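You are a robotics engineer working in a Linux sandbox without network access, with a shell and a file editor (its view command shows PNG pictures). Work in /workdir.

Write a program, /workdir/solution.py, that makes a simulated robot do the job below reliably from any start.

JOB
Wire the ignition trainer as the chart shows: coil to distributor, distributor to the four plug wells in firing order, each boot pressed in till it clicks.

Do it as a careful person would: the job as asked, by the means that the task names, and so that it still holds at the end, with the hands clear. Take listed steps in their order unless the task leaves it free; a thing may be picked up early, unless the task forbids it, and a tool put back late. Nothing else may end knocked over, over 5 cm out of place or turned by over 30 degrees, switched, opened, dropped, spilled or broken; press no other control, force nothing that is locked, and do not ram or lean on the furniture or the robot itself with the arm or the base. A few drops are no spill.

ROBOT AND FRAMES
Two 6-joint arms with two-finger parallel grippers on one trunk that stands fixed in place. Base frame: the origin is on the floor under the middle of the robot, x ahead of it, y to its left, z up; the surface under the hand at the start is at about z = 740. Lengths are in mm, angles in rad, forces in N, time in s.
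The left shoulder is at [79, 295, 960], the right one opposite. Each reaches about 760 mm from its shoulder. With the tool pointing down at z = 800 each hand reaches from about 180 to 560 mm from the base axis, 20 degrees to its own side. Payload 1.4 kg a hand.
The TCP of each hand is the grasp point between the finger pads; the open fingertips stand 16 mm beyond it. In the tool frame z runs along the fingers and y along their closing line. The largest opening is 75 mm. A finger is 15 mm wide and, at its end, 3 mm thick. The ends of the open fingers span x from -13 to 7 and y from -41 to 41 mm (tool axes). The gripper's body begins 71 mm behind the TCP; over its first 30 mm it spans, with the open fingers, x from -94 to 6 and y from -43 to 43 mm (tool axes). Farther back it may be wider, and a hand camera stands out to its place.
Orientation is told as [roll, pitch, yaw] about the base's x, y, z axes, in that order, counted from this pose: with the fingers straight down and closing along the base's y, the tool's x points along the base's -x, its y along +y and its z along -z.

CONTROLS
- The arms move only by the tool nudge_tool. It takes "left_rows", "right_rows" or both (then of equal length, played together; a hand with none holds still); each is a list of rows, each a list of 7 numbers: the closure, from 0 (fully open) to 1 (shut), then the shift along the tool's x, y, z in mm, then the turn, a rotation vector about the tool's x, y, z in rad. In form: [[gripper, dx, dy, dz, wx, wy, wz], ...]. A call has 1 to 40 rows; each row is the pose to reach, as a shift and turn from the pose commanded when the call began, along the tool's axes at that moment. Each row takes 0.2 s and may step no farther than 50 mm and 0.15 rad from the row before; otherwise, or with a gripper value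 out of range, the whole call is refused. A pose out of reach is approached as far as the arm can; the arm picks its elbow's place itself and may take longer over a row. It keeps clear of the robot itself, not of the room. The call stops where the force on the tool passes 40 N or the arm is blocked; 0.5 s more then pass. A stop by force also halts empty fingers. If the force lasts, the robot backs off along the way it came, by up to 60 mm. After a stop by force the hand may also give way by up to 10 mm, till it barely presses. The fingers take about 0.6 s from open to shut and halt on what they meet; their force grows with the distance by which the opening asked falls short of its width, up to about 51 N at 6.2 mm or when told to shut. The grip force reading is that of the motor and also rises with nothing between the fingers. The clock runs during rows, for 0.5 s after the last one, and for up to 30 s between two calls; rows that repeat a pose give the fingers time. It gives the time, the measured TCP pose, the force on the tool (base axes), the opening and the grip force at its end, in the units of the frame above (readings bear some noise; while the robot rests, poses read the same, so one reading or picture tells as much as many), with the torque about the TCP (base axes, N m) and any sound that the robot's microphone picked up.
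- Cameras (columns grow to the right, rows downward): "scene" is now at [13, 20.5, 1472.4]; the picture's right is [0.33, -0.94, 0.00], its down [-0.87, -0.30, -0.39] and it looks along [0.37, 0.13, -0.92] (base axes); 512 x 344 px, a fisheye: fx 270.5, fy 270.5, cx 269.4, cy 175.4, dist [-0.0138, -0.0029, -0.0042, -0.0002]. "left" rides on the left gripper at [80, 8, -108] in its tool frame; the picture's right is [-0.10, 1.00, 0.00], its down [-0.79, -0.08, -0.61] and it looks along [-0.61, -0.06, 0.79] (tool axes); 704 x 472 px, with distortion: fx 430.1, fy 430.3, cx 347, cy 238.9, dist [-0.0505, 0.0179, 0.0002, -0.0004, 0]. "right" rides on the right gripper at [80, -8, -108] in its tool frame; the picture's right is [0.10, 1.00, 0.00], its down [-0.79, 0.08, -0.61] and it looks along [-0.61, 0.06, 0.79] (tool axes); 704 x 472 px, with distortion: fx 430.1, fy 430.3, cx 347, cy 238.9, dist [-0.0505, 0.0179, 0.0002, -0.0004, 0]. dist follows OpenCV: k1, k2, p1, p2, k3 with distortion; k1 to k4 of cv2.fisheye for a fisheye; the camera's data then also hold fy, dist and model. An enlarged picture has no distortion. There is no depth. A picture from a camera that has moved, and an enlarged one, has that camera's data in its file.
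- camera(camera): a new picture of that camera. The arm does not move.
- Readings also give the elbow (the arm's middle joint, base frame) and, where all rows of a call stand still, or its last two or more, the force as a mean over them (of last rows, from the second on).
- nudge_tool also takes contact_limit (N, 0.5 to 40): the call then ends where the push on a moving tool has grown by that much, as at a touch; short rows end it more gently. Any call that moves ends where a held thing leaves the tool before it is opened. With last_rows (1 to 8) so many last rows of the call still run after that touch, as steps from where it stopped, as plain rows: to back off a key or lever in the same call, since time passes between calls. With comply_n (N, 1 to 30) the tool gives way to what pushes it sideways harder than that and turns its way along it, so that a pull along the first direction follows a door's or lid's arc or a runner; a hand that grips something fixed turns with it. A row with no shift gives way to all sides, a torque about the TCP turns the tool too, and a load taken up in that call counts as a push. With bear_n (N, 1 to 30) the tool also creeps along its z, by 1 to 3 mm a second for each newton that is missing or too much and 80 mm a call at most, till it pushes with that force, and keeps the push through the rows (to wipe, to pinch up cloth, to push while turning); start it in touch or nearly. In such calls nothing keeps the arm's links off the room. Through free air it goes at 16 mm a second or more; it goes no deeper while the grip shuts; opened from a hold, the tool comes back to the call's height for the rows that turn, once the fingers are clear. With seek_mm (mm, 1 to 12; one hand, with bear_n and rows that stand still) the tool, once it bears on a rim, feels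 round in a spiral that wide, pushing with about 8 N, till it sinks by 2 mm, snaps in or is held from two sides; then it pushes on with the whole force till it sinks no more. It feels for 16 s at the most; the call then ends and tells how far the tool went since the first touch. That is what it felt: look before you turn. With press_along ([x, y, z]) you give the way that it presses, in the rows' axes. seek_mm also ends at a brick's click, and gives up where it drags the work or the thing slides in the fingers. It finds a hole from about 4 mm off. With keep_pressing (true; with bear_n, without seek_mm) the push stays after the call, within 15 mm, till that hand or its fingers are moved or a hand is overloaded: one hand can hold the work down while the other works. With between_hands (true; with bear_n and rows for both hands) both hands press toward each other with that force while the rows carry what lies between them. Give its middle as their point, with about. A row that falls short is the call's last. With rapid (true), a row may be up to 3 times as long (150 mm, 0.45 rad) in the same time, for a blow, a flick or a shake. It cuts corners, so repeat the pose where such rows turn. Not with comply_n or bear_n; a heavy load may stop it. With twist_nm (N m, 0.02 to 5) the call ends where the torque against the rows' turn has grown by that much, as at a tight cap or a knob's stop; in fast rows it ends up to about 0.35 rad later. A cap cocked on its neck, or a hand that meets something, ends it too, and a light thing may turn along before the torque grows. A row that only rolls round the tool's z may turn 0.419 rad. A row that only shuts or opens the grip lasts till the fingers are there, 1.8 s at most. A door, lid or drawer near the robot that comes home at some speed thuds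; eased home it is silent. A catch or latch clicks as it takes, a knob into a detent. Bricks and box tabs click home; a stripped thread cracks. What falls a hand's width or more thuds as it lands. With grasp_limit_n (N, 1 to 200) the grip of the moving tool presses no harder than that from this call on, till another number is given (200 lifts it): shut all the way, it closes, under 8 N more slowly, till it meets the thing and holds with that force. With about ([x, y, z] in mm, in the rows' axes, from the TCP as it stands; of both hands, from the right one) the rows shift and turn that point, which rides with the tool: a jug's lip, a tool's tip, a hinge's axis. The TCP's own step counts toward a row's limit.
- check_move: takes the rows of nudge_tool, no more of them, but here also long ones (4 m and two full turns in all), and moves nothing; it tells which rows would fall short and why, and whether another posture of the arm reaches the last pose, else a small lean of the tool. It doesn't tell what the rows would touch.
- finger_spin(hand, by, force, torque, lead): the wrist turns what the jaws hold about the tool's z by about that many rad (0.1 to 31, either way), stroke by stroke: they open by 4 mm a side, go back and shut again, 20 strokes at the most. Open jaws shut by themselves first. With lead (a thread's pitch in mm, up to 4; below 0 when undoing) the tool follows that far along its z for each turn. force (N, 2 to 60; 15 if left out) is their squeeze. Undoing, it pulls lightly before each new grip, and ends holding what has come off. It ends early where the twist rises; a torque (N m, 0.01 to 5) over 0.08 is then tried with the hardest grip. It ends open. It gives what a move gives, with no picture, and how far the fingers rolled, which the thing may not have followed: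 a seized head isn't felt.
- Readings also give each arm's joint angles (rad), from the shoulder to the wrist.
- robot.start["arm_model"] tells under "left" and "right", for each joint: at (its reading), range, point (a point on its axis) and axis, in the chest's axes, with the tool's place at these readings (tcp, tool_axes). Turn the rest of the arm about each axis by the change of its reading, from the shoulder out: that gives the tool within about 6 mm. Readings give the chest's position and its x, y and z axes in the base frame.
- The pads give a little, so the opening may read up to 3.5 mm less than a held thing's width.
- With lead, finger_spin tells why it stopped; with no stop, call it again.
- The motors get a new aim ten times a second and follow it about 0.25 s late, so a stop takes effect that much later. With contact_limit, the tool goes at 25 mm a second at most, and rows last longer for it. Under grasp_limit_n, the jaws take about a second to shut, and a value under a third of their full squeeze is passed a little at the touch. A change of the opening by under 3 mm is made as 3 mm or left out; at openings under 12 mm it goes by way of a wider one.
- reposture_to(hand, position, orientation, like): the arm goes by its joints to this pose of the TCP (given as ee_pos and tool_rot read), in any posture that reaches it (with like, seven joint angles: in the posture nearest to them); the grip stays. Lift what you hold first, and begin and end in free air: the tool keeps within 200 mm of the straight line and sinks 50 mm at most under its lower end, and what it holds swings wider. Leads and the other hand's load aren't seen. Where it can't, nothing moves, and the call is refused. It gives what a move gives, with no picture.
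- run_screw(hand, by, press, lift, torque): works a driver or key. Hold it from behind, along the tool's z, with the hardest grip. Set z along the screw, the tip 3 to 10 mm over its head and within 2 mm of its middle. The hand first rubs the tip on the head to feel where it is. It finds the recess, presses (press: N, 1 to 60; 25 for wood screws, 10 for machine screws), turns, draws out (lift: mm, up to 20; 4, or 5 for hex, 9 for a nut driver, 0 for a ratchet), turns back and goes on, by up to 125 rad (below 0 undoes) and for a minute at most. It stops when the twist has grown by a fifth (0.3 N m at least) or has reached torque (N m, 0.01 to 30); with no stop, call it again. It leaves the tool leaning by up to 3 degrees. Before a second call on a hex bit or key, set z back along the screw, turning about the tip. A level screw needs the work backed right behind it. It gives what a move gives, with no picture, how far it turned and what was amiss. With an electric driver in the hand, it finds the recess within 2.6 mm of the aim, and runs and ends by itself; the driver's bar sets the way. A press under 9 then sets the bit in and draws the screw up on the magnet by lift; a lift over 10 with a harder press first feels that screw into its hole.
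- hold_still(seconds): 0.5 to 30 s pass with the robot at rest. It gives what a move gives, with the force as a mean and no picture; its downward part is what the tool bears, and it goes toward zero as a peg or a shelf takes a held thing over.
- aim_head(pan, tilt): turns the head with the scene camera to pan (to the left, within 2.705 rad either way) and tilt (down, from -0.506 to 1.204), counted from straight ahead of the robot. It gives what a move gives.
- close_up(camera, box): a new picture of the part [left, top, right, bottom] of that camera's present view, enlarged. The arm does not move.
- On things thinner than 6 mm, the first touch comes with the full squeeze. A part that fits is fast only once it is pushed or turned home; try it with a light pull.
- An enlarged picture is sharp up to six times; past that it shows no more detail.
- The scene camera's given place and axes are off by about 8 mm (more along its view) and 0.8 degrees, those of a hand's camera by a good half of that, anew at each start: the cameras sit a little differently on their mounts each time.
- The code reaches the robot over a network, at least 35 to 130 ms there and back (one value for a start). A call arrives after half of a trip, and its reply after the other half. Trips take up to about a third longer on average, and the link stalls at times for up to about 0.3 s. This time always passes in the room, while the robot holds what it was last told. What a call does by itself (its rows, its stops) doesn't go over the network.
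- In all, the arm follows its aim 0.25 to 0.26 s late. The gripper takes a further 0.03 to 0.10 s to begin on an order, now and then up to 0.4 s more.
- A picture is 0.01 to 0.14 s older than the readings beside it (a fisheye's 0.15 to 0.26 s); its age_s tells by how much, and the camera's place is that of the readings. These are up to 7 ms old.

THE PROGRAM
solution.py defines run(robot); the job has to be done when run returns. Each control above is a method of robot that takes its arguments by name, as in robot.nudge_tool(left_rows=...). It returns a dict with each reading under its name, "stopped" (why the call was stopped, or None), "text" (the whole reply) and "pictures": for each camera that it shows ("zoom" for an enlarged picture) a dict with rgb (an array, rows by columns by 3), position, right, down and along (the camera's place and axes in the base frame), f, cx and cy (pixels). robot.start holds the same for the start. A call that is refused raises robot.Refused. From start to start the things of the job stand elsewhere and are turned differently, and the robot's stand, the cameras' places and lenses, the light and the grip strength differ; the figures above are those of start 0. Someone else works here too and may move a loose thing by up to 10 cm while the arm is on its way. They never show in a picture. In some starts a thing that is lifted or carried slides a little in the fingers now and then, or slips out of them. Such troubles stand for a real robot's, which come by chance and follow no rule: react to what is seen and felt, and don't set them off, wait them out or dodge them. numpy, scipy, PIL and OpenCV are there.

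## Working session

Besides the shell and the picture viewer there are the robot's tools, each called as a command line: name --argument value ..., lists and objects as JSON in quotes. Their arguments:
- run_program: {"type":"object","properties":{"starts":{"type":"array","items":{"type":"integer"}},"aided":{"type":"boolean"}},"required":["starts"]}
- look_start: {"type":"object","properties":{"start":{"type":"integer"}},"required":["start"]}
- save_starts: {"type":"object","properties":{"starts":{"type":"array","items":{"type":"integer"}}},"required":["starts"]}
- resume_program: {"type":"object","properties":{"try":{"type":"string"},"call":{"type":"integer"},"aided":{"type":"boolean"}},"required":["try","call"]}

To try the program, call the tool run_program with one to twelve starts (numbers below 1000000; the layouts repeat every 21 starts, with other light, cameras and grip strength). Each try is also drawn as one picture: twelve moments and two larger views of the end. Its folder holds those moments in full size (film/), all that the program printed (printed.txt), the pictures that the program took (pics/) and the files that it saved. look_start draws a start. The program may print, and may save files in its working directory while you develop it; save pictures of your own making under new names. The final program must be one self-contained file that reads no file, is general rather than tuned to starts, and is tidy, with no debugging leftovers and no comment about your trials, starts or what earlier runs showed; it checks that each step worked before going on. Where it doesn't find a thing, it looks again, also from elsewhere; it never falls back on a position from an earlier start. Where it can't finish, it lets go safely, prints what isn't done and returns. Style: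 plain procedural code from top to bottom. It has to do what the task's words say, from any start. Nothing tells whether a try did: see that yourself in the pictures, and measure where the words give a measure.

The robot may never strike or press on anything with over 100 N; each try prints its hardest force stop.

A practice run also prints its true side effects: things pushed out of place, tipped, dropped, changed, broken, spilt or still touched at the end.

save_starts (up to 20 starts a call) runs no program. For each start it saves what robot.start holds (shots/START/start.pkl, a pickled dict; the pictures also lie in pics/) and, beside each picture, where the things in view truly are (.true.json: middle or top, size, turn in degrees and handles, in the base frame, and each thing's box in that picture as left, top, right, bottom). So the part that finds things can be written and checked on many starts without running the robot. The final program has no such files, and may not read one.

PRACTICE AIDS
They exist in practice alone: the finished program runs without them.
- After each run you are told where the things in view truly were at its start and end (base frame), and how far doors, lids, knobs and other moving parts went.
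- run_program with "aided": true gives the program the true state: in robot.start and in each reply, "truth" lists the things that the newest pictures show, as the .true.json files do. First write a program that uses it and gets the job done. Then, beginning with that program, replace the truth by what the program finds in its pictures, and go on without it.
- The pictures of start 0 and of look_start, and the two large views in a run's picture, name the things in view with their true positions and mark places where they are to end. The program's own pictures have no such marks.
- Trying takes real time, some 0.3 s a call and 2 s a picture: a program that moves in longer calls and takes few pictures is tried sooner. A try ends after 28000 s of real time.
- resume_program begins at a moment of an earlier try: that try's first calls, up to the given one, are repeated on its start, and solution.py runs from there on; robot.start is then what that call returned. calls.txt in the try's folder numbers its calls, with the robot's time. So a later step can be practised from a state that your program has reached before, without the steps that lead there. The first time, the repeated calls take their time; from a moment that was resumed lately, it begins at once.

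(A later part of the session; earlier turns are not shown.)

```bash
cd /workdir && cat parts/35_boots* parts/40_motion* parts/50_setup*
```

```text
# ---------------------------------------------------------------- boots in pictures

def ramp(values, low, high):
    return np.clip((values - low) / (high - low), 0, 1).astype(np.float32)


def tinted(cam, cast=0.0):
    """The picture with maps of its light, and of how much each pixel looks like cord, brass or rubber."""
    r, g, b = np.moveaxis(cam["tones"] - cast, -1, 0)
    red, blue = ramp(r - g, 0.55, 0.85), ramp(b - r, 0.4, 0.7)
    brass = ramp(g - b, 0.1, 0.25) * ramp(r - b, 0.25, 0.45) * (1 - red)
    light = np.max([r, g, b], 0).astype(np.float32)
    level = np.percentile(light, 65)
    return dict(cam, red=red, blue=blue, brass=brass, light=light,
                rubber=ramp(level - light, 0.3, 0.55) * (1 - red) * (1 - blue))


def new_boot(kind, colour, tip, axis):
    """A boot; its axis runs from its back, where the cord enters, to its tip."""
    return SimpleNamespace(kind=kind, colour=colour, tip=tip, axis=axis, back=tip - BOOTS[kind][2] * axis)


def boot_merit(cams, boots):
    """How much the pictures look like each of many boots, from 0 to 1."""
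    def look(name, alongs, asides=(0,)):
        along, aside = np.array(list(itertools.product(alongs, asides)), float).T[:, :, None]
        places = boots.back[:, None] + along * boots.axis[:, None] + aside * side[:, None]
        return sample(cam[name], project(cam, places))

    nose, radius, length = BOOTS[boots.kind]
    body, snout = np.linspace(3, length - nose - 3, 4), length - nose + np.array([0.3, 0.7]) * nose
    merit = 1.0
    for cam in cams:
        side = unit(np.cross(boots.axis, boots.back - cam["position"]))
        cord = np.sort(look(boots.colour, (-9, -13, -18, -23), (-1.5, 1.5)), 1)[:, 3:].mean(1)
        dark = np.c_[look("rubber", body, (-7, 0, 7)), look("rubber", (-3.5,), (-2, 2))].mean(1)
        front = look("brass" if boots.kind == "short" else "rubber", snout, (2 - radius, radius - 2)).mean(1)
        level = np.median(look("light", body, (-4, 4)), 1)[:, None]
        around = np.c_[look("light", body, (-11, 11)), look("light", snout, (-radius - 3, radius + 3)),
                       look("light", (length + 3,), (-2, 2)), look("light", (-5,), (-8, 8))]
        around = ramp(around - level, 0.1, 0.5).mean(1)
        merit = merit * (0.05 + 0.95 * cord) * dark ** 2 * (0.1 + 0.9 * front) * (0.2 + 0.8 * around)
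    return merit ** (1 / len(cams))


def boot_outline(boot, eye, shown=99.0):
    """A boot's edges as seen from the eye, as far back as it is shown behind its nose."""
    def face(back, r, tone, angles, outward):
        centre = tip - back * axis
        edges = arc(centre, r, tone, np.array(angles), side, toward * np.sign((centre - eye) @ outward))
        edges[:, 2] = outward
        return edges

    nose, radius, length = BOOTS[boot.kind]
    tip, axis, tone = boot.tip, boot.axis, BRASS if boot.kind == "short" else DARK
    toward = across(eye - tip, axis)
    side, corners = np.cross(axis, toward), np.r_[0.3:1.0:3j, np.pi - 1.0:np.pi - 0.3:3j]
    parts = [flanks(eye, tip - 3.5 * axis, tip - (nose - 1.5) * axis, radius, tone, 6),
             flanks(eye, tip - (nose + 1) * axis, tip - min(length - 3, nose + shown) * axis, 8.95, DARK, 8),
             face(0, radius - 1.7, tone, np.r_[0.8:2.34:4j], axis), face(nose, 8.9, DARK, corners, axis)]
    if boot.kind == "short":
        shoulder = tip - nose * axis
        root = radius if (eye - shoulder) @ axis > 0 else 8.9
        parts.append(arc(shoulder, root, DARK, np.arccos(np.linspace(-2.5, 2.5, 4) / root), side, toward))
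        parts[-1][:, 2] = axis
    if shown > length:
        parts += [face(length, 7.5, DARK, corners[[1, 4]], -axis),
                  flanks(eye, tip - (length + 8) * axis, tip - (length + 13) * axis, 4, ANY, 2)]
    return np.concatenate(parts)


def moved_boot(boot, values):
    """The boot, or as many as there are values, after a shift of its middle and a small turn about it."""
    half, axis = BOOTS[boot.kind][2] / 2, unit(boot.axis + np.cross(values[..., 3:], boot.axis))
    return new_boot(boot.kind, boot.colour, boot.tip + values[..., :3] + half * (axis - boot.axis), axis)


def fit_boot(cams, boot, spread):
    """Fit a boot to pictures, given the spread of its shift and turn. Its merit tells how well that went."""
    def views_of(values):
        return [(cam, boot_outline(moved_boot(boot, values), cam["position"])) for cam in cams]

    dice, best = np.random.default_rng(0), np.zeros((30, 6))
    for scale in (1.0, 0.5, 0.3, 0.15):
        draws = np.vstack([best, *(best + scale * dice.standard_normal((60, 30, 6)))])
        merit = boot_merit(cams, moved_boot(boot, draws * spread)) - 0.004 * np.sum(draws ** 2, 1)
        best = draws[np.argsort(-merit)[:30]]
    reach = np.clip(1.6 * cams[0]["f"] / ((boot.tip - cams[0]["position"]) @ cams[0]["along"]), 2, 6)
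    values, _, fit = adjust(views_of, np.zeros(6), np.diag(spread) ** 2, best[0] * spread, (reach, reach, 2, 2), 0.8)
    boot = moved_boot(boot, values)
    boot.merit = np.sqrt(max(merit.max(), 0) * fit)
    return boot


def fit_held(cams, boot, narrowed, spread):
    """Fit a held boot, which the fingers have narrowed by about that share, to pictures in the tool's frame.

    spread is that of its shift along itself, across the fingers and out of them, of its pitch and
    its lean, and of the narrowing."""
    def moved(values):
        return moved_boot(boot, np.r_[values[:3] @ axes, values[3:5] @ axes[1:]])

    def views_of(values):
        edges = boot_outline(moved(values), cams[0]["position"], 9)
        edges[:, 0, 1] -= (edges[:, 0, 1] - moved(values).tip[1]) * (narrowed + values[5])
        return [(cam, edges) for cam in cams]

    axes, cov, fits = np.array([boot.axis, Y, np.cross(boot.axis, Y)]), np.diag(spread) ** 2, []
    for pitch in (-spread[3], 0.0, spread[3]):
        start = search(views_of, np.r_[0, 0, 0, pitch, 0, 0], cov * np.diag([1, 1, 1, 0.1, 1, 1]), 3000)[0]
        values = adjust(views_of, np.zeros(6), cov, start, (6, 4, 3, 2), 0.7)[0]
        fits.append((np.mean([support(views_of(values), within) for within in (0.5, 1.0, 1.5)]), values))
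    merit, values = max(fits, key=lambda fit: fit[0] - 0.01 * np.sum((fit[1] / spread) ** 2))
    boot = moved(values)
    boot.merit, boot.narrowed = merit, narrowed + values[5]
    return boot


# ---------------------------------------------------------------- moving the arms

JOINT_STIFFNESS = np.array([80.0, 80, 80, 10, 10, 10])  # N m per rad
JOINT_PLAY = np.array([6, 11, 9, 10, 8, 6]) / 1000  # lead (rad) at which a joint overcomes its friction
MOST_DROOP = np.array([40, 50, 50, 130, 130, 80]) / 1000
STAND = np.array([(0, 0, 165, 400, 0, 900), (-20, 0, 0, 0, 90, 1500)], float)  # the robot's deck and mast


class Trouble(Exception):
    """A step has not worked."""


def new_arm(reply, hand):
    """What is known of an arm. Its slack is, for each joint, the droop and the play under its aim."""
    q = solve(hand, *read_pose(reply, hand))[0]
    return SimpleNamespace(aim=q, closure=0.0, held=None, least_opening=0.0, socket=None,
                           errors=np.zeros(19), cov=np.diag(ARM_SPREAD ** 2), calibration=None, view=None,
                           slack=np.c_[np.zeros(6), JOINT_PLAY],
                           slack_cov=np.tile(np.diag([0.005, 0.002]) ** 2, (6, 1, 1)))


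def readings(job, hand):
    return solve(hand, *read_pose(job.reply, hand))[0]


def posture(job, hand):
    """The true joint angles."""
    q = readings(job, hand)
    return q + misreading(hand, q, job.arms[hand].errors)


def tool_pose(job, hand):
    return true_tool(hand, readings(job, hand), job.arms[hand].errors)


def opening_of(job, hand):
    return job.reply[hand + "_gripper_width"]


def reach(job, hand, p, R):
    """The true joint angles for tool poses in the world, and their room (rad) to the limits."""
    errors = job.arms[hand].errors
    return solve(hand, p - errors[10:13], R, errors[:6])


def ask(job, control, **arguments):
    """Use a control of the robot, and note if a boot was heard to snap in or to pop out."""
    reply = control(**arguments)
    job.heard |= {sound for line in reply["text"].splitlines() for sound in ("snap", "pop")
                  if line.startswith("heard") and sound in line}
    return reply


def send(job, aims):
    """Play rows of joint aims, as many for each hand. Tells whether they all ran."""
    lead_in = max(rows_between(hand, job.arms[hand].aim, rows[0], 44) for hand, rows in aims.items())
    aims = {hand: np.vstack([np.linspace(job.arms[hand].aim, rows[0], 2 + int(lead_in))[1:-1], rows])
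            for hand, rows in aims.items()}
    for first in range(0, len(next(iter(aims.values()))), 40):
        rows, ends = {}, {}
        for hand, all_aims in aims.items():
            arm = job.arms[hand]
            chunk = np.clip(all_aims[first:first + 40], JOINT_LOW + 0.01, JOINT_HIGH - 0.01)
            p0, R0 = chain(hand, arm.aim)[:2]
            rows[hand + "_rows"] = [[arm.closure, *((p - p0) @ R0).tolist(), *turn_of(R0.T @ R).tolist()]
                                    for p, R in zip(*chain(hand, chunk)[:2])]
            ends[hand] = chunk[-1]
        job.reply = ask(job, job.robot.nudge_tool, **rows)
        cut_short = job.reply["stopped"] or "short by" in job.reply["text"]
        for hand, end in ends.items():
            job.arms[hand].aim = end
        for hand in SIDE if job.reply["stopped"] else aims if cut_short else ():
            rest_here(job, hand)
        for hand, arm in job.arms.items():
            if arm.held and opening_of(job, hand) < arm.least_opening:
                arm.held = None
                raise Trouble(f"a boot has slipped out of the {hand} hand")
        if cut_short:
            return False
    return True


def rest_here(job, hand):
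    """After a stop, make the pose that the arm has reached its aim."""
    job.arms[hand].aim = readings(job, hand)
    try:
        job.reply = ask(job, job.robot.reposture_to, hand=hand, position=job.reply[hand + "_ee_pos"],
                        orientation=job.reply[hand + "_tool_rot"], like=job.reply[hand + "_joint angles"])
    except job.robot.Refused as refusal:
        print(f"The {hand} arm stays as it is: {refusal}")


def learn_slack(arm, before, aims, after):
    """Follow each joint's droop and play from where it came to rest under the aims."""
    for j in range(6):
        (droop, play), q, last = arm.slack[j], before[j], None
        for aim in aims[:, j]:
            if abs(aim - droop - q) > play - 1e-5:
                last = aim, np.sign(aim - droop - q)
                q = aim - droop - play * last[1]
        arm.slack_cov[j] += np.diag([0.0005 ** 2 + (0.002 * size(after - before)) ** 2, 0.0002 ** 2])
        if last is not None:
            H, surprise = np.array([1, last[1]]), np.clip(q - after[j], -0.025, 0.025)
            arm.slack_cov[j, 0, 0] += (0.5 * surprise) ** 2
            gain = arm.slack_cov[j] @ H / (H @ arm.slack_cov[j] @ H + 0.004 ** 2)
            arm.slack[j] += gain * surprise
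            arm.slack_cov[j] -= np.outer(gain, H @ arm.slack_cov[j])
    wound, play = aims[-1] - after, 1.1 * arm.slack[:, 1]
    arm.slack[:, 0] = np.clip(arm.slack[:, 0], wound - play, wound + play)
    arm.slack = np.clip(arm.slack, np.c_[-MOST_DROOP, 0.3 * JOINT_PLAY], np.c_[MOST_DROOP, 2.2 * JOINT_PLAY])


def rows_between(hand, a, b, pace):
    p, R = chain(hand, np.linspace(a, b, 5))[:2]
    swing = max(size(turn_of(R[k].T @ R[k + 1])) for k in range(4))
    return 4 * max(size(np.diff(p, axis=0)).max() / pace, swing / min(0.09, pace / 250))


def follow(job, paths, pace=30, free=True, ease=1, rest=2):
    """Take the hands through postures, each joint's aim leading by its slack. Tells if they got through.

    pace is in mm a row, and it is reached and left over ease rows."""
    lengths = {}
    for hand, path in paths.items():
        path = np.vstack([posture(job, hand), path])
        steps = [rows_between(hand, a, b, pace) + 1e-6 for a, b in itertools.pairwise(path)]
        lengths[hand] = path, np.r_[0, np.cumsum(steps)]
    count = int(np.ceil(max(along[-1] for _, along in lengths.values())))
    shares = np.r_[0, np.cumsum(np.convolve(np.ones(count), np.hanning(ease + 2)[1:-1]))]
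    aims, before = {}, {hand: readings(job, hand) for hand in paths}
    for hand, (path, along) in lengths.items():
        arm, at = job.arms[hand], along[-1] * shares / shares[-1]
        rows = np.stack([np.interp(at, along, joint) for joint in path.T], 1)
        rows = np.array([q - misreading(hand, q - misreading(hand, q, arm.errors), arm.errors) for q in rows])
        lead = arm.slack[:, 1] * np.clip(np.diff(rows, axis=0) / np.diff(shares / shares[-1])[:, None] / 0.0012, -1, 1)
        lead = np.vstack([lead] + [lead[-1]] * rest + [0 * lead[-1]])
        aims[hand] = np.vstack([rows[1:]] + [rows[-1]] * (rest + 1)) + arm.slack[:, 0] + lead
    done = send(job, aims)
    if done and free:
        for hand in paths:
            learn_slack(job.arms[hand], before[hand], aims[hand], readings(job, hand))
    return done


def straight(job, hand, p, R, start=None):
    """Postures along a straight line to a tool pose, and their least room."""
    p0, R0 = start or tool_pose(job, hand)
    swing = turn_of(R @ R0.T)
    share = np.linspace(0, 1, 2 + int(size(p - p0) / 15 + size(swing) / 0.1))[1:]
    q, room = reach(job, hand, p0 + share[:, None] * (p - p0), about(unit(swing), share * size(swing)) @ R0)
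    return q, room.min()


def glide(job, hand, p, R, pace=20, free=True):
    path, room = straight(job, hand, p, R)
    return room > 0 and follow(job, {hand: path}, pace, free)


def settle(job, hand, p, R, within=0.8, tries=4):
    """Bring the tool closely to a pose nearby."""
    for _ in range(tries):
        now, axes = tool_pose(job, hand)
        if size(now - p) < within and size(turn_of(axes.T @ R)) < within / 80:
            break
        glide(job, hand, p, R, 10)
    return size(tool_pose(job, hand)[0] - p)


def set_fingers(job, hand, opening):
    arm = job.arms[hand]
    arm.closure = float(np.clip(1 - opening / 75, 0, 1))
    send(job, {hand: np.array([arm.aim] * 4)})


# ---------------------------------------------------------------- keeping clear

def hand_balls(hand, opening):
    """Balls (x, y, z, radius) that fill the hand, in the tool's frame; the fingers' come first."""
    ridge = [(6.5 - t / 2, t / 2, z, t / 2) for z, t in ((14.5, 3), (4, 5), (-8, 7), (-24, 13), (-40, 19), (-54, 25))]
    slant = [(x + 2, 2, z - 1, 2) for x, _, z in FINGER_SLANT[[0, 2, 3, 4, 5]]] + [(-50, 5, -56, 5)]
    fingers = [(x, s * (y + opening / 2), z, r) for x, y, z, r in ridge + slant for s in (1, -1)]
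    body = [(x, y, -86, 20) for x in (-76, -44, -12) for y in (-25, 25)]
    y = 8 * SIDE[hand]
    return np.array(fingers + body + [(-44, 0, -128, 38), (45, y, -110, 10), (84, y, -113, 18)])


def arm_balls(job, hand, q, opening=None, held=None):
    """Places and radii of balls that fill the hand, a boot in it and the forearm, at postures q."""
    balls = hand_balls(hand, opening_of(job, hand) if opening is None else opening)
    if held:
        balls = np.vstack([balls, [(*held.tip - back * held.axis, r) for back, r in ((5, 5), (22, 9))]])
    p, R, joints, _ = chain(hand, q)
    share = np.linspace(0, 1, 5)[:, None]
    forearm = joints[..., 2:3, :] + share * (joints[..., 3:4, :] - joints[..., 2:3, :])
    places = np.concatenate([p[..., None, :] + balls[:, :3] @ np.swapaxes(R, -1, -2), forearm, joints[..., 4:5, :]], -2)
    return places + job.arms[hand].errors[10:13], np.r_[balls[:, 3], [38] * 6]


def solids_of(job, wide=False):
    """The trainer with the boots that are in it, and the chart behind it; wide adds the cords' arches."""
    arches = [(0, SOCKETS[name][1], 20, 70, 30, 985) for name in job.seated if wide]
    return np.vstack([with_boots(job.seated), (300, -150, 200, 700, 0, 1015), *arches])


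def room_around(job, hand, q, opening=None, wide=False):
    """How far (mm) the arm stays from the table, and from all else, at postures q."""
    places, radii = arm_balls(job, hand, q, opening, job.arms[hand].held)
    others, other_radii = arm_balls(job, OTHER[hand], posture(job, OTHER[hand]))
    big = other_radii > 4
    gaps = [gap_to(STAND, places), (size(places[..., None, :] - others[big]) - other_radii[big]).min(-1) - 12]
    if job.site:
        gaps.append(gap_to(solids_of(job, wide), to_trainer(job.site, places)))
    return (places[..., 2] - radii).min(-1) - TABLE, (np.min(gaps, 0) - radii).min(-1)


def travel(job, hand, p, R, pace=36):
    """Take the hand to a pose by a way that keeps clear, over and around what is between."""
    start, (goal, room) = posture(job, hand), reach(job, hand, p, R)
    if room < 0:
        raise Trouble(f"a pose is out of the {hand} arm's reach")
    s, stops = SIDE[hand], [start, goal]
    places = [(at + UP * up - X * back, axes) for at, axes in (tool_pose(job, hand), (p, R))
              for up, back in ((50, 0), (110, 0), (170, 0), (30, 70), (100, 90), (170, 90))]
    places += [(np.array([300, s * y, 980]), tool_axes(0, 0.3)) for y in (150, 300, 450)]
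    stops += [q for q, room in (reach(job, hand, *place) for place in places) if room > 0.02]
    costs, share = np.zeros((len(stops), len(stops))), np.linspace(0, 1, 12)[:, None]
    for a, b in itertools.combinations(range(len(stops)), 2):
        way = stops[a] + share * (stops[b] - stops[a])
        length = 0.25 + size(stops[b] - stops[a])
        table, hard = room_around(job, hand, way)
        soft = np.minimum(room_around(job, hand, way, wide=True)[1], table - 20)
        costs[a, b] = length * (1 + np.mean(np.clip(25 - soft, 0, 60)) / 6 + np.mean(np.clip(20 - hard, 0, 60)) / 2)
        costs[a, b] += 3 * np.clip(6 - min(table[1:].min(), hard[1:].min()), 0, 60)
    before = dijkstra(costs, directed=False, indices=0, return_predecessors=True)[1]
    way = [1]
    while before[way[0]] > 0:
        way.insert(0, before[way[0]])
    if not follow(job, {hand: [stops[k] for k in way]}, pace, ease=12 if job.arms[hand].held else 1):
        raise Trouble(f"the {hand} arm was stopped on its way")


def park(job, hand):
    """Take the hand out to its side, where it hides nothing from the scene camera."""
    place = np.array([170, SIDE[hand] * 580, 990])
    if size(tool_pose(job, hand)[0] - place) > 30:
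        travel(job, hand, place, tool_axes(SIDE[hand] * 1.0, 0.15))


# ---------------------------------------------------------------- taking pictures

def scene_picture(job, point=None, half=45):
    """The scene camera's picture, whole or enlarged around a point, with the camera's error taken off."""
    if point is None:
        job.scene = picture = ask(job, job.robot.camera, camera="scene")["pictures"]["scene"]
    else:
        pixel = project(nudged_camera(job.scene, job.scene_error), point)
        picture = enlarged(job, "scene", job.scene, pixel, (half, half))
    return nudged_camera(prepared(picture), job.scene_error)


def enlarged(job, camera, whole, pixel, half):
    height, width = whole["rgb"].shape[:2]
    middle = np.clip(pixel, half, np.subtract((width, height), half))
    box = [int(round(v)) for v in (*(middle - half), *(middle + half))]
    return ask(job, job.robot.close_up, camera=camera, box=box)["pictures"]["zoom"]


def hand_picture(job, hand, around=None):
    """A hand camera's picture, whole or enlarged around a point in the tool's frame."""
    arm = job.arms[hand]
    if around is None:
        arm.view = picture = ask(job, job.robot.camera, camera=hand)["pictures"][hand]
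    else:
        picture = enlarged(job, hand, arm.view, project(placed(arm.view, *mount(hand, arm.errors)), around), (117, 78))
    picture = prepared(picture)
    picture["joints"] = joints_at_picture(hand, picture)
    in_tool = placed(picture, *mount(hand, arm.errors))
    picture["hidden"] = blotted(in_tool, finger_bodies(opening_of(job, hand)), 7)
    return picture


# ---------------------------------------------------------------- getting to know the place

HEAD_POSES = ((0, 1.1), (0.2, 1.0), (-0.2, 1.15))


def look_anew(job):
    """Turn the head to its next pose, and find the trainer in its view. Once found, the trainer fixes the world."""
    for _ in HEAD_POSES:
        pan, tilt = next(job.head_poses)
        job.reply = ask(job, job.robot.aim_head, pan=pan, tilt=tilt)
        send(job, {"left": np.array([job.arms["left"].aim])})
        whole = scene_picture(job)
        rough = np.r_[job.site.origin[:2], job.site.yaw] if job.site else spot_trainer(whole)
        cams = [scene_picture(job, to_world(site_at(rough), (0, y, 800))) for y in (30, -160, -350)]
        values, fit = fit_trainer(cams, rough, job.seated, known=bool(job.site))
        log("trainer", values, fit, keep=cams)
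        if fit > 0.4:
            job.site, job.scene_error = job.site or site_at(values), job.scene_error + values[3:]
            return
    raise Trouble("the trainer was not found")


# Views for each arm's calibration: the point looked at (trainer's frame), the tool's azimuth
# and tilt, and the distance.
CALIBRATION_VIEWS = {
    "left": (((0, -30, 800), -0.3, 0.3, 340), ((0, 20, 820), 0.5, 0.7, 260), ((0, 20, 820), -1.2, 0.5, 250),
             ((0, -40, 820), -0.5, 0.85, 230), ((-20, 60, 790), 1.3, 0.15, 270)),
    "right": (((0, -300, 790), 0.2, 0.3, 340), ((0, -370, 790), -0.5, 0.6, 250), ((0, -330, 790), 1.3, 0.4, 260),
              ((0, -60, 810), 0.8, 0.8, 250), ((-20, -380, 780), -1.3, 0.15, 270)),
}


def calibrate(job, hand):
    """Tie the arm's readings to the world by looking at the trainer from several postures."""
    arm, good, mounted = job.arms[hand], 0, False
    for point, azimuth, tilt, distance in CALIBRATION_VIEWS[hand]:
        R = tool_axes(azimuth + job.site.yaw, tilt)
        places = (to_world(job.site, point) - R @ mount(hand, arm.errors)[0]
                  - np.arange(distance, distance + 200, 20)[:, None] * (R @ unit([-0.38, 0, 0.92])))
        q, room = reach(job, hand, places, R[None])
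        usable = (room > 0.08) & (np.minimum(*room_around(job, hand, q)) > 45)
        if not usable.any():
            log("no view", hand, point)
            continue
        travel(job, hand, places[usable.argmax()], R)
        picture = hand_picture(job, hand)
        if not mounted:
            errors, cov, fit = find_mount(hand, picture, opening_of(job, hand), arm.errors, arm.cov)
            mounted = fit > 0.75
            log("mount", hand, errors[13:16], fit)
            if not mounted:
                continue
            arm.errors, arm.cov = errors, cov
            picture = hand_picture(job, hand)
        cam, errors, cov, fit = learn_from(hand, [picture], lambda eye: trainer_outline(job.site, eye),
                                           arm.errors, arm.cov)
        log("view", hand, fit, cam["position"] - hand_camera(hand, picture, arm.errors)["position"], keep=cam)
        if fit > 0.45:
            arm.errors, arm.cov, good = errors, cov, good + 1
    if good < 2:
        raise Trouble(f"the {hand} arm could not be calibrated")
    arm.calibration = arm.errors.copy(), arm.cov.copy()


def new_job(robot):
    """What is known of the robot, the trainer and the leads."""
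    return SimpleNamespace(robot=robot, reply=robot.start, arms={hand: new_arm(robot.start, hand) for hand in SIDE},
                           head_poses=itertools.cycle(HEAD_POSES), scene=None, scene_error=np.zeros(6), site=None,
                           lying={}, tried=[], laid=0, in_hand=None, sound=False, heard=set(), seated=set())
```

```bash
cd /workdir && cat parts/55_look* parts/60_take*
```

```text
# ---------------------------------------------------------------- finding the leads

FLAT_FROM, FLAT_SIZE = np.array([110.0, 400, TABLE + BOOT_RADIUS]), (392, 1100)  # far left corner; rows, columns
COVERED = 0.73  # the share of its light that a cord keeps at most where something lies on it


def flat_view(site, cams):
    """Pictures of the scene camera joined into one that looks straight down, a pixel to the mm."""
    eye, (rows, columns) = cams[0]["position"], FLAT_SIZE
    down, right, f = (FLAT_FROM - to_trainer(site, eye)) * (1, 1, -1)
    view = placed({"f": f, "cx": right, "cy": down}, eye, -site.axes.T[[1, 0, 2]])
    points = at_height(view, np.stack(np.meshgrid(np.arange(columns), np.arange(rows)), -1), FLAT_FROM[2])
    rgb, best = np.zeros((rows, columns, 3), np.float32), np.zeros((rows, columns))
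    for cam in cams:
        pixels = project(cam, points)
        inside = np.minimum(pixels, np.subtract(cam["rgb"].shape[1::-1], 1) - pixels).min(-1)
        rgb = np.where((inside > best)[..., None], sample(cam["rgb"].astype(np.float32), pixels), rgb)
        best = np.maximum(best, inside)
    table = np.median(rgb[200:][best[200:] > 0], 0)
    rgb[best == 0] = table
    cast = np.log(table + 20)
    return tinted(prepared(dict(view, rgb=rgb.astype(np.uint8))), cast - cast.mean())


def resting_places(site, cam, pixels):
    """Where things seen at these pixels are, if they lie on the table or on the trainer."""
    heights = np.arange(860, TABLE + BOOT_RADIUS - 1, -3.0)
    places = at_height(cam, pixels[:, None], heights[:, None])
    lands = gap_to(TRAINER_SOLIDS, to_trainer(site, places - BOOT_RADIUS * UP)) < 0
    lands[:, -1] = True
    return places[np.arange(len(pixels)), lands.argmax(1)]


def cord_ends(cam, colour, reach, step):
    """Pixels of dark rubber that have the cord's colour within reach (px)."""
    near = cv2.dilate(cam[colour], np.ones((2 * reach + 1,) * 2, np.uint8))
    return step * np.argwhere(((near > 0.6) & (cam["rubber"] > 0.6))[::step, ::step])[:, ::-1].astype(float)


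def loose_boots(site, view):
    """The boots that lie about, the surest first."""
    found, ways = [], heading(np.linspace(0, 2 * np.pi, 60, endpoint=False))
    for kind, colour in (("short", "blue"), ("short", "red"), ("long", "red")):
        pixels = cord_ends(view, colour, 8, 2)
        backs = np.repeat(resting_places(site, view, pixels), len(ways), 0)
        axes = np.tile(ways, (len(pixels), 1))
        likely = np.flatnonzero([sample(view[colour], project(view, (back - 10 * ways)[:, None]))[:, 0] > 0.5
                                 for back in backs[::len(ways)]])
        for chunk in np.array_split(likely, 1 + len(likely) // 20000) if len(likely) else ():
            tips = backs[chunk] + BOOTS[kind][2] * axes[chunk]
            merit = boot_merit([view], new_boot(kind, colour, tips, axes[chunk]))
            found += [(m, new_boot(kind, colour, *pose)) for m, *pose in zip(merit, tips, axes[chunk]) if m > 0.25]
    boots, taken = [], np.zeros((1, 1, 3))
    for _, boot in sorted(found, key=lambda entry: -entry[0]):
        if np.mean(size(np.linspace(boot.back, boot.tip, 6) - taken).min(0) < 12) < 0.5:
            boots.append(fit_boot([view], boot, np.array([2, 2, 0.1, 0.01, 0.01, 0.07])))
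            taken = np.vstack([taken, np.linspace(boots[-1].back, boots[-1].tip, 12)[:, None]])
    return boots


def trace_cords(view, boots, colour):
    """For each two boots, the best lit way between them along cords of this colour, and under other things.

    Its shade tells how dark it gets at its darkest place, as a cord does where something lies on it."""
    from_cord = ndimage.distance_transform_edt(np.maximum(view["red"], view["blue"]) < 0.5)
    ends = project(view, [boot.back - 10 * boot.axis for boot in boots])[:, ::-1]
    ends = np.clip(np.round(ends).astype(int), 1, np.subtract(FLAT_SIZE, 2))
    way = (from_cord < 4) | (from_cord < 28) & (view["rubber"] > 0.5)
    way[tuple(ends.T)], way[[0, -1]], way[:, [0, -1]] = True, False, False
    nodes, index, cords = np.argwhere(way), np.cumsum(way).reshape(way.shape) - 1, {}
    beside = nodes + np.array([(0, 1), (1, 0), (1, 1), (1, -1)])[:, None]
    step, a = np.nonzero(way[beside[..., 0], beside[..., 1]])
    b, ends = index[tuple(beside[step, a].T)], index[tuple(ends.T)]
    glow = view["smooth"][way] @ ((1, -1, 0) if colour == "red" else (-1, 0, 1))
    glow /= np.percentile(np.r_[glow[view[colour][way] > 0.5], 100], 85)
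    costs = size(nodes[a] - nodes[b]) * (1 + 4 * np.clip(2 - glow[a] - glow[b], 0, 2))
    graph = coo_matrix((costs, (a, b)), (len(nodes),) * 2)
    before = dijkstra(graph, directed=False, indices=ends, return_predecessors=True)[1]
    for first, second in itertools.permutations(range(len(boots)), 2):
        path = [ends[first]]
        while before[second, path[-1]] >= 0:
            path.append(before[second, path[-1]])
        if len(path) > 100:
            pixels = ndimage.gaussian_filter1d(nodes[path, ::-1].astype(float), 3, axis=0, mode="nearest")
            shade = glow[path] / ndimage.maximum_filter1d(np.maximum(glow[path], 0.1), 61)
            cords[first, second] = SimpleNamespace(
                pixels=pixels, length=(size(np.diff(pixels, axis=0)).sum() + 14) / 1.017,
                shown=np.mean(glow[path] > 0.4), shade=shade[8:-8].min(), darkest=8 + shade[8:-8].argmin())
    return cords


def boot_for(socket):
    """The kind and the colour of the boot that belongs in a socket."""
    return "long" if "well" in socket else "short", "blue" if socket in ("coil", "centre") else "red"


def sort_out(site, view, boots, leads):
    """Give each boot its odds of belonging to each of the leads, by the lengths of the cords between.

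    Tells how each lead lies: the places along it, and the place where it passes under something."""
    cords, choices = {colour: trace_cords(view, boots, colour) for colour in ("red", "blue")}, []
    for lead in leads:
        (left, colour), (right, _) = (boot_for(socket) for socket in LEADS[lead][1:])
        options = [(0.002 * boot.merit, None, a) for a, boot in enumerate(boots)
                   if boot.colour == colour and boot.kind in (left, right)]
        for (a, b), cord in cords[colour].items():
            if (boots[a].kind, boots[b].kind) == (left, right):
                weight = boots[a].merit * boots[b].merit * cord.shown ** 6 * (1 if cord.shade > COVERED else 0.3)
                options.append((weight / (1 + ((cord.length - LEADS[lead][0]) / 6) ** 2) ** 1.5, cord, a, b))
        choices.append(sorted(options, key=lambda option: -option[0])[:8] + [(0.0005, None)])
    odds, readings = np.zeros((len(boots), len(leads))), []
    for choice in itertools.product(*choices):
        used = [k for option in choice for k in option[2:]]
        if len(set(used)) == len(used):
            readings.append((np.prod([option[0] for option in choice]), choice))
            for column, option in enumerate(choice):
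                odds[list(option[2:]), column] += readings[-1][0]
    for boot, row in zip(boots, odds / sum(weight for weight, _ in readings)):
        boot.odds = dict(zip(leads, row))
    lying = {}
    for lead, (_, cord, *ends) in zip(leads, max(readings, key=lambda reading: reading[0])[1]):
        places = [np.linspace(boots[k].back, boots[k].tip, 6) for k in ends]
        places += [resting_places(site, view, cord.pixels[::10])] if cord else []
        covered = cord and cord.shade <= COVERED
        if places:
            lying[lead] = SimpleNamespace(places=np.vstack(places), under=at_height(
                view, cord.pixels[cord.darkest], FLAT_FROM[2]) if covered else None)
    return lying


def survey(job):
    """A flat view of the table with the hands out of the way, and the loose boots in it."""
    for hand in SIDE:
        park(job, hand)
    scene_picture(job)
    view = flat_view(job.site, [scene_picture(job, to_world(job.site, (-130, y, 745)), 62)
                                for y in (230, -10, -250, -500)])
    seated = project(view, [mouth_of(job, socket) + up * UP for socket in job.seated for up in (10, 30, 50)] or [-UP])
    boots = [boot for boot in loose_boots(job.site, view)
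             if boot.merit > 0.3 and size(seated - project(view, boot.back)).min() > 22]
    job.lying = sort_out(job.site, view, boots, leads_left(job)) if boots else {}
    log("survey", [f"{b.kind[0]}{b.merit:.1f}:{max(b.odds,key=b.odds.get)[-1]}{max(b.odds.values()):.1f}" for b in boots], [lead for lead, way in job.lying.items() if way.under is not None], keep=view)
    return view, boots


# ---------------------------------------------------------------- taking a boot

# The angle between the fingers and a boot. Its tip then is in the hand camera's view, and its cord
# passes the fingers' slides.
GRIP_SLANT, HANGING_SLANT = 1.07, 1.17
GRIP_BACK = {"short": 30.0, "long": 39.0, "cord": 110.0}  # from the tip to where the fingers hold
GRIP_DEPTH = 9.0  # of the boot's axis beyond the TCP
STAND_OFF = 65.0


def grip_pose(boot, approach, slant, by_cord=False):
    """The tool's pose on a boot or its cord, for one or many directions (square to the boot) from which it comes.

    With a slant below zero the hand is turned round, its camera on the side of the cord."""
    z = np.cos(slant) * boot.axis + abs(np.sin(slant)) * approach
    x = np.sin(slant) * boot.axis - np.sign(slant) * np.cos(slant) * approach
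    back, depth = (GRIP_BACK["cord"], 4.0) if by_cord else (GRIP_BACK[boot.kind], GRIP_DEPTH)
    return boot.tip - back * boot.axis - depth * z, np.stack([x, np.cross(z, x), z], -1)


def in_fingers(boot, p, R):
    """The boot in the frame of a tool that shuts on it at this pose."""
    return new_boot(boot.kind, boot.colour, (boot.tip - p) @ R * (1, 0, 1), unit(boot.axis @ R * (1, 0, 1)))


def plan_grip(job, hand, boot, liked, slants):
    """The cost, approach and slant of the best way to take a boot, near the approach that is liked."""
    swings, plans = np.linspace(-np.pi, np.pi, 36, endpoint=False), []
    approaches = about(boot.axis, swings) @ across(liked, boot.axis)
    for slant in slants:
        p, R = grip_pose(boot, approaches, slant)
        q, room = reach(job, hand, p - np.array([0, 0.5, 1])[:, None, None] * STAND_OFF * R[..., 2], R[None])
        table, other = room_around(job, hand, q, 31)
        cords = room_around(job, hand, q, 31, wide=True)[1].min(0)
        room, table, other = room.min(0), table.min(0), other.min(0)
        costs = (np.abs(swings) + 2 * abs(slant - slants[0]) + 8 * np.clip(0.15 - room, 0, 1)
                 + 0.4 * np.clip(1 - table, 0, 99) + 0.1 * np.clip(15 - other, 0, 99)
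                 + 0.05 * np.clip(5 - cords, 0, 99))
        costs[(room < 0.03) | (table < -5) | (other < 0)] = np.inf
        plans.append((costs.min(), approaches[costs.argmin()], slant))
    return min(plans, key=lambda plan: plan[0])


def boot_picture(job, hand):
    return tinted(hand_camera(hand, hand_picture(job, hand), job.arms[hand].errors))


def close_on(job, hand, boot, approach, slant, deeper=0.0, by_cord=False):
    """Go in from the stand-off and shut the fingers on the boot, or on the cord behind it."""
    p, R = grip_pose(boot, across(approach, boot.axis), slant, by_cord)
    least, most = (2, 9) if by_cord else (7.5, 19)
    settle(job, hand, p - 26 * R[:, 2], R, 1.5, 2)
    glide(job, hand, p + deeper * R[:, 2], R, 8, free=False)
    at, axes = tool_pose(job, hand)
    log("at grip", (at - p) @ R, turn_of(R.T @ axes))
    set_fingers(job, hand, 0)
    log("opening", opening_of(job, hand), job.reply[hand + "_finger_force"])
    if not least < opening_of(job, hand) < most:
        set_fingers(job, hand, opening_of(job, hand) + 30)
        glide(job, hand, p - STAND_OFF * R[:, 2], R)
        raise Trouble(f"the {hand} hand has missed a boot")
    job.arms[hand].held, job.arms[hand].least_opening = in_fingers(boot, at, axes), least


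def measure_held(job, hand, pictures, afresh):
    """Measure how the boot lies in the hand: afresh, or where it can have moved by little."""
    arm = job.arms[hand]
    cams = [placed(picture, *mount(hand, arm.errors)) for picture in pictures]
    spread = np.array([6, 1.5, 7, 0.15, 0.05, 0.08] if afresh else [1.5, 0.7, 1.5, 0.05, 0.03, 0.02])
    held = fit_held(cams, arm.held, np.clip(1 - opening_of(job, hand) / 16, 0, 1), spread)
    log("held", hand, held.merit, held.tip, np.degrees(np.arctan2(held.axis[0], held.axis[2])), held.axis[1], held.narrowed, opening_of(job, hand), keep=(cams[0], held) if afresh else None)
    if held.merit < 0.4:
        raise Trouble(f"the boot is not seen in the {hand} hand")
    arm.held = held


def held_pictures(job, hand, whole):
    """An enlarged picture of the held boot's tip, after a whole one if that is asked for."""
    held = job.arms[hand].held
    return [hand_picture(job, hand, around) for around in [None] * whole + [held.tip + 3 * held.axis]]


def without_boot(job, hand, picture):
    held, cam = job.arms[hand].held, placed(picture, *mount(hand, job.arms[hand].errors))
    nose, radius, length = BOOTS[held.kind]
    parts = [np.vstack([arc(held.tip - back * held.axis, r, ANY, RING, Y, np.cross(held.axis, Y))[:, 0] for back in ends])
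             for r, ends in ((radius, (0, nose)), (BOOT_RADIUS, (nose, length)))]
    return dict(picture, hidden=picture["hidden"] | blotted(cam, parts, 7))


def well_held(job, hand):
    """Measure the held boot, and tell whether it lies in the fingers so that it can be plugged in."""
    try:
        measure_held(job, hand, held_pictures(job, hand, True), afresh=True)
    except Trouble:
        return False
    held = job.arms[hand].held
    grip = held.tip[0] / held.axis[0]
    depth, behind = held.tip[2] - grip * held.axis[2], grip - GRIP_BACK[held.kind]
    log("grip", hand, depth, behind)
    return -12 < depth < 19 and -8 < behind < 15 and 0.8 < np.arccos(held.axis[2]) < 1.3


def take_lying(job, hand, boot, approach, slant):
    p, R = grip_pose(boot, approach, slant)
    set_fingers(job, hand, 31)
    travel(job, hand, p - STAND_OFF * R[:, 2], R)
    cam = boot_picture(job, hand)
    seen = fit_boot([cam], boot, np.array([6, 6, 4, 0.07, 0.07, 0.08]))
    log("lying", hand, seen.merit, seen.tip - boot.tip, seen.axis, boot.axis, keep=(cam, seen))
    if seen.merit < 0.4:
        raise Trouble("a boot is no longer where it was")
    close_on(job, hand, seen, approach, slant, deeper=1)
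    at, axes = tool_pose(job, hand)
    glide(job, hand, at + 50 * UP, axes)


# ---------------------------------------------------------------- holding a lead up

HOIST_PITCH = 0.45  # by which the held boot points down
# How the free boot hangs then. For a cord's length: how far its back is beside and below the held
# boot's back, and how it leans.
HANGING = np.array([(240, 190, 127, 0.5), (280, 187, 186, 0.3), (370, 175, 286, 0.12), (490, 155, 419, 0.03),
                    (590, 140, 520, 0.0)])


def held_boot(job, hand):
    """The boot that a hand holds, in the world."""
    (p, R), held = tool_pose(job, hand), job.arms[hand].held
    return new_boot(held.kind, held.colour, p + R @ held.tip, R @ held.axis)


def holding_axes(held, axis, approach):
    """The tool's axes at which the held boot has this axis, the fingers coming along approach."""
    inward = across(UP, held.axis)
    return (np.stack(np.broadcast_arrays(axis, approach, np.cross(axis, approach)), -1)
            @ np.array([held.axis, inward, np.cross(held.axis, inward)]))


def hoist(job, hand, length, place, side):
    """Hold the lead so that the back of its free boot hangs at the place, the hand to this side of it.

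    Gives that boot's axis."""
    held, swings, plans = job.arms[hand].held, np.arange(-2.4, 2.5, 0.15), []
    aside, below, lean = (np.interp(length, HANGING[:, 0], column) for column in HANGING.T[1:])
    for bearing in np.arange(0.3, 2.0, 0.2):
        outward = heading(side * bearing)
        axis = np.cos(HOIST_PITCH) * outward - np.sin(HOIST_PITCH) * UP
        R = holding_axes(held, axis, about(axis, swings) @ across(-UP, axis))
        p = place + aside * outward + below * UP - R @ held.back
        q, room = reach(job, hand, p, R)
        costs = (2 * abs(bearing - 1.45) + 0.3 * np.abs(swings) + 6 * np.clip(0.25 - room, 0, 9)
                 + 0.03 * np.clip(40 - np.minimum(*room_around(job, hand, q, wide=True)), 0, 999))
        plans.append((costs.min(), p[costs.argmin()], R[costs.argmin()], outward))
    _, p, R, outward = min(plans, key=lambda plan: plan[0])
    log("hoist", _, p, outward, R[:, 2], reach(job, hand, p, R)[1])
    travel(job, hand, p, R, 24)
    return -np.sin(lean) * outward - np.cos(lean) * UP


def spot_boot(cam, expected, spread):
    """The boot in a hand picture that is most like the expected one, within about spread (mm) of it."""
    depth, dice = (expected.back - cam["position"]) @ cam["along"], np.random.default_rng(0)
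    pixels = cord_ends(cam, expected.colour, int(9 * cam["f"] / depth), 3)
    pixels = pixels[size(pixels - project(cam, expected.back)) < 1.2 * spread * cam["f"] / depth]
    if not len(pixels):
        return None
    sights = ray(cam, pixels[dice.integers(len(pixels), size=30000)])
    ranges = size(expected.back - cam["position"]) + spread * dice.uniform(-1, 1, (len(sights), 1))
    axes = unit(expected.axis + 0.25 * dice.standard_normal(sights.shape))
    tips = cam["position"] + ranges * sights + BOOTS[expected.kind][2] * axes
    best = boot_merit([cam], new_boot(expected.kind, expected.colour, tips, axes)).argmax()
    sideways = across(axes[best], sights[best])
    axis = unit(sideways + sights[best] * (expected.axis @ sights[best]) / size(np.cross(expected.axis, sights[best])))
    boot = fit_boot([cam], new_boot(expected.kind, expected.colour, tips[best], axis), np.r_[[8.0] * 3, [0.1] * 3])
    log("spot", boot.merit, boot.back - expected.back, boot.axis, keep=(cam, boot))
    return boot if boot.merit > 0.45 else None


def look_at(job, hand, point, azimuth, distance):
    """Bring the hand to where its camera sees the point from the side, from near this azimuth."""
    options = [(abs(swing) + abs(tilt - 0.95), tool_axes(azimuth + swing, tilt))
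               for swing in np.arange(-0.6, 0.61, 0.15) for tilt in (0.5, 0.75, 0.95)]
    costs, R = (np.array(part) for part in zip(*options))
    p = point - R @ (mount(hand, job.arms[hand].errors)[0] + distance * unit([-0.45, 0, 0.89]))
    q, room = reach(job, hand, p, R)
    costs += 10 * np.clip(0.12 - room, 0, 9) + 0.05 * np.clip(30 - np.minimum(*room_around(job, hand, q)), 0, 999)
    travel(job, hand, p[costs.argmin()], R[costs.argmin()])


def take_hanging(job, hand, boot, by_cord=False):
    """Take a boot that hangs in the air, coming along the table's edge with nothing dark behind it."""
    cost, approach, slant = plan_grip(job, hand, boot, heading(-1.6 * SIDE[hand]), (HANGING_SLANT,))
    if not np.isfinite(cost):
        raise Trouble("a hanging boot is out of reach")
    p, R = grip_pose(boot, approach, slant)
    travel(job, hand, p - STAND_OFF * R[:, 2], R)
    sightings = []
    for _ in range(12):
        seen = spot_boot(boot_picture(job, hand), boot, 45)
        if not seen:
            raise Trouble("a hanging boot was lost from view")
        sightings.append(seen)
        tips = np.array([each.tip for each in sightings[-3:]])
        swing = size(tips - tips.mean(0)).max()
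        log("hanging", swing, job.reply["time"])
        if swing < 2.5 and len(sightings) == 3:
            break
        if swing >= 2.5:
            sightings = []
        job.reply = ask(job, job.robot.hold_still, seconds=0.5 if sightings else min(1 + swing, 12))
    else:
        raise Trouble("a hanging boot does not come to rest")
    boot = new_boot(boot.kind, boot.colour, tips.mean(0), unit(sum(each.axis for each in sightings)))
    log("final", boot.back, boot.axis)
    close_on(job, hand, boot, approach, slant + 0.1 * by_cord, -3, by_cord)


def let_go(job, hand, distance=STAND_OFF, opening=30):
    job.arms[hand].held = None
    set_fingers(job, hand, opening)
    p, R = tool_pose(job, hand)
    glide(job, hand, p - distance * R[:, 2], R)


RUN_IN = 70.0  # by which a lead is dragged straight as it is laid down


def owner_of(lead, boot, hand):
    """The hand that is to plug in a boot of this lead; this hand, if either will do."""
    return hand if boot.kind == boot_for(sockets_of(lead)[hand])[0] else OTHER[hand]


def plan_laying(job, hand, held, lead):
    """The best way to lay a lead out straight in front of the trainer, clear of those that are wired before it.

    Gives the cost, the tool's pose as it lets go, and the direction from there to the free end."""
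    length, owner, order = LEADS[lead][0], owner_of(lead, held, hand), leads_left(job)
    s = SIDE[owner]
    x, y, angle = np.array(list(itertools.product(range(-210, -100, 15), range(-570, 340, 30),
                                                  np.linspace(-0.24, 0.24, 9)))).T
    backs = to_world(job.site, np.c_[x, y, 0 * x + TABLE + BOOT_RADIUS + 5])
    angle = angle + job.site.yaw + s * np.pi / 2
    lines = backs[:, None] - heading(angle)[:, None] * np.linspace(-60, length + 60 + RUN_IN, 24)[:, None]
    outside = np.maximum(np.abs(to_trainer(job.site, lines)[..., :2] - (-150, -125)) - (45, 505), 0)
    costs = (0.15 * size(outside).max(1) + np.abs(lines[:, 12, 1]) / 300
             + 0.03 * np.clip(-390 - s * lines[:, -1, 1], 0, 999))
    for other, way in job.lying.items():
        if other != lead and other in order:
            weight = 12 if other == order[0] else 4 if order.index(other) < order.index(lead) else 1.5
            costs += weight * np.clip((38 - cKDTree(way.places).query(lines)[0].min(1)) / 22, 0, 1)
    k, bend, swing = np.array(list(itertools.product(range(len(x)), np.arange(0, 1.7, 0.4), (-0.4, 0, 0.4)))).T
    k = k.astype(int)
    axes = heading(angle[k] + s * bend)
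    boots = new_boot(held.kind, held.colour, backs[k] + BOOTS[held.kind][2] * axes, axes)
    R = holding_axes(held, axes, np.sin(swing)[:, None] * np.cross(UP, axes) - np.cos(swing)[:, None] * UP)
    p = boots.tip - R @ held.tip
    (q, room), (_, grip_room) = reach(job, hand, p, R), reach(job, owner, *grip_pose(boots, -UP, GRIP_SLANT))
    costs = (costs[k] + 5 * bend + 2 * np.abs(swing) + 30 * np.clip(0.2 - np.minimum(room, grip_room), 0, 9)
             + 0.15 * np.clip(-215 - to_trainer(job.site, boots.tip)[:, 0], 0, 999))
    best = np.argsort(costs)[:300]
    table, other = room_around(job, hand, q[best], 30)
    costs = costs[best] + 0.2 * np.clip(15 - other, 0, 99) + 0.4 * np.clip(-table, 0, 99)
    best = best[costs.argmin()]
    return costs.min(), p[best], R[best], -heading(angle[k[best]])


def lay_down(job, hand, lead):
    """Let the lead's free end down on the table, drag it straight and let go of it."""
    held, length = job.arms[hand].held, LEADS[lead][0]
    s = SIDE[owner_of(lead, held, hand)]
    _, p, R, way = plan_laying(job, hand, held, lead)
    x, y, _z = p + R @ held.back + (length + RUN_IN) * way
    log("lay", _, to_trainer(job.site, p + R @ held.back), way, R @ held.axis, R[:, 2])
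    hoist(job, hand, length, np.array([x, s * max(s * y, -330), 840]), s)
    at, axes = tool_pose(job, hand)
    midway = at + (p - at) * (0.6, 0.6, 0.4), turn(turn_of(R @ axes.T) / 2) @ axes
    (first, room), (second, more_room) = straight(job, hand, *midway), straight(job, hand, p + 25 * UP, R, midway)
    path = np.vstack([first, second])
    if min(room, more_room, room_around(job, hand, path, wide=True)[1].min()) < 0 or not follow(job, {hand: path}, 16):
        travel(job, hand, p + 25 * UP, R, 16)
    glide(job, hand, p, R, 10, free=False)
    let_go(job, hand)
```

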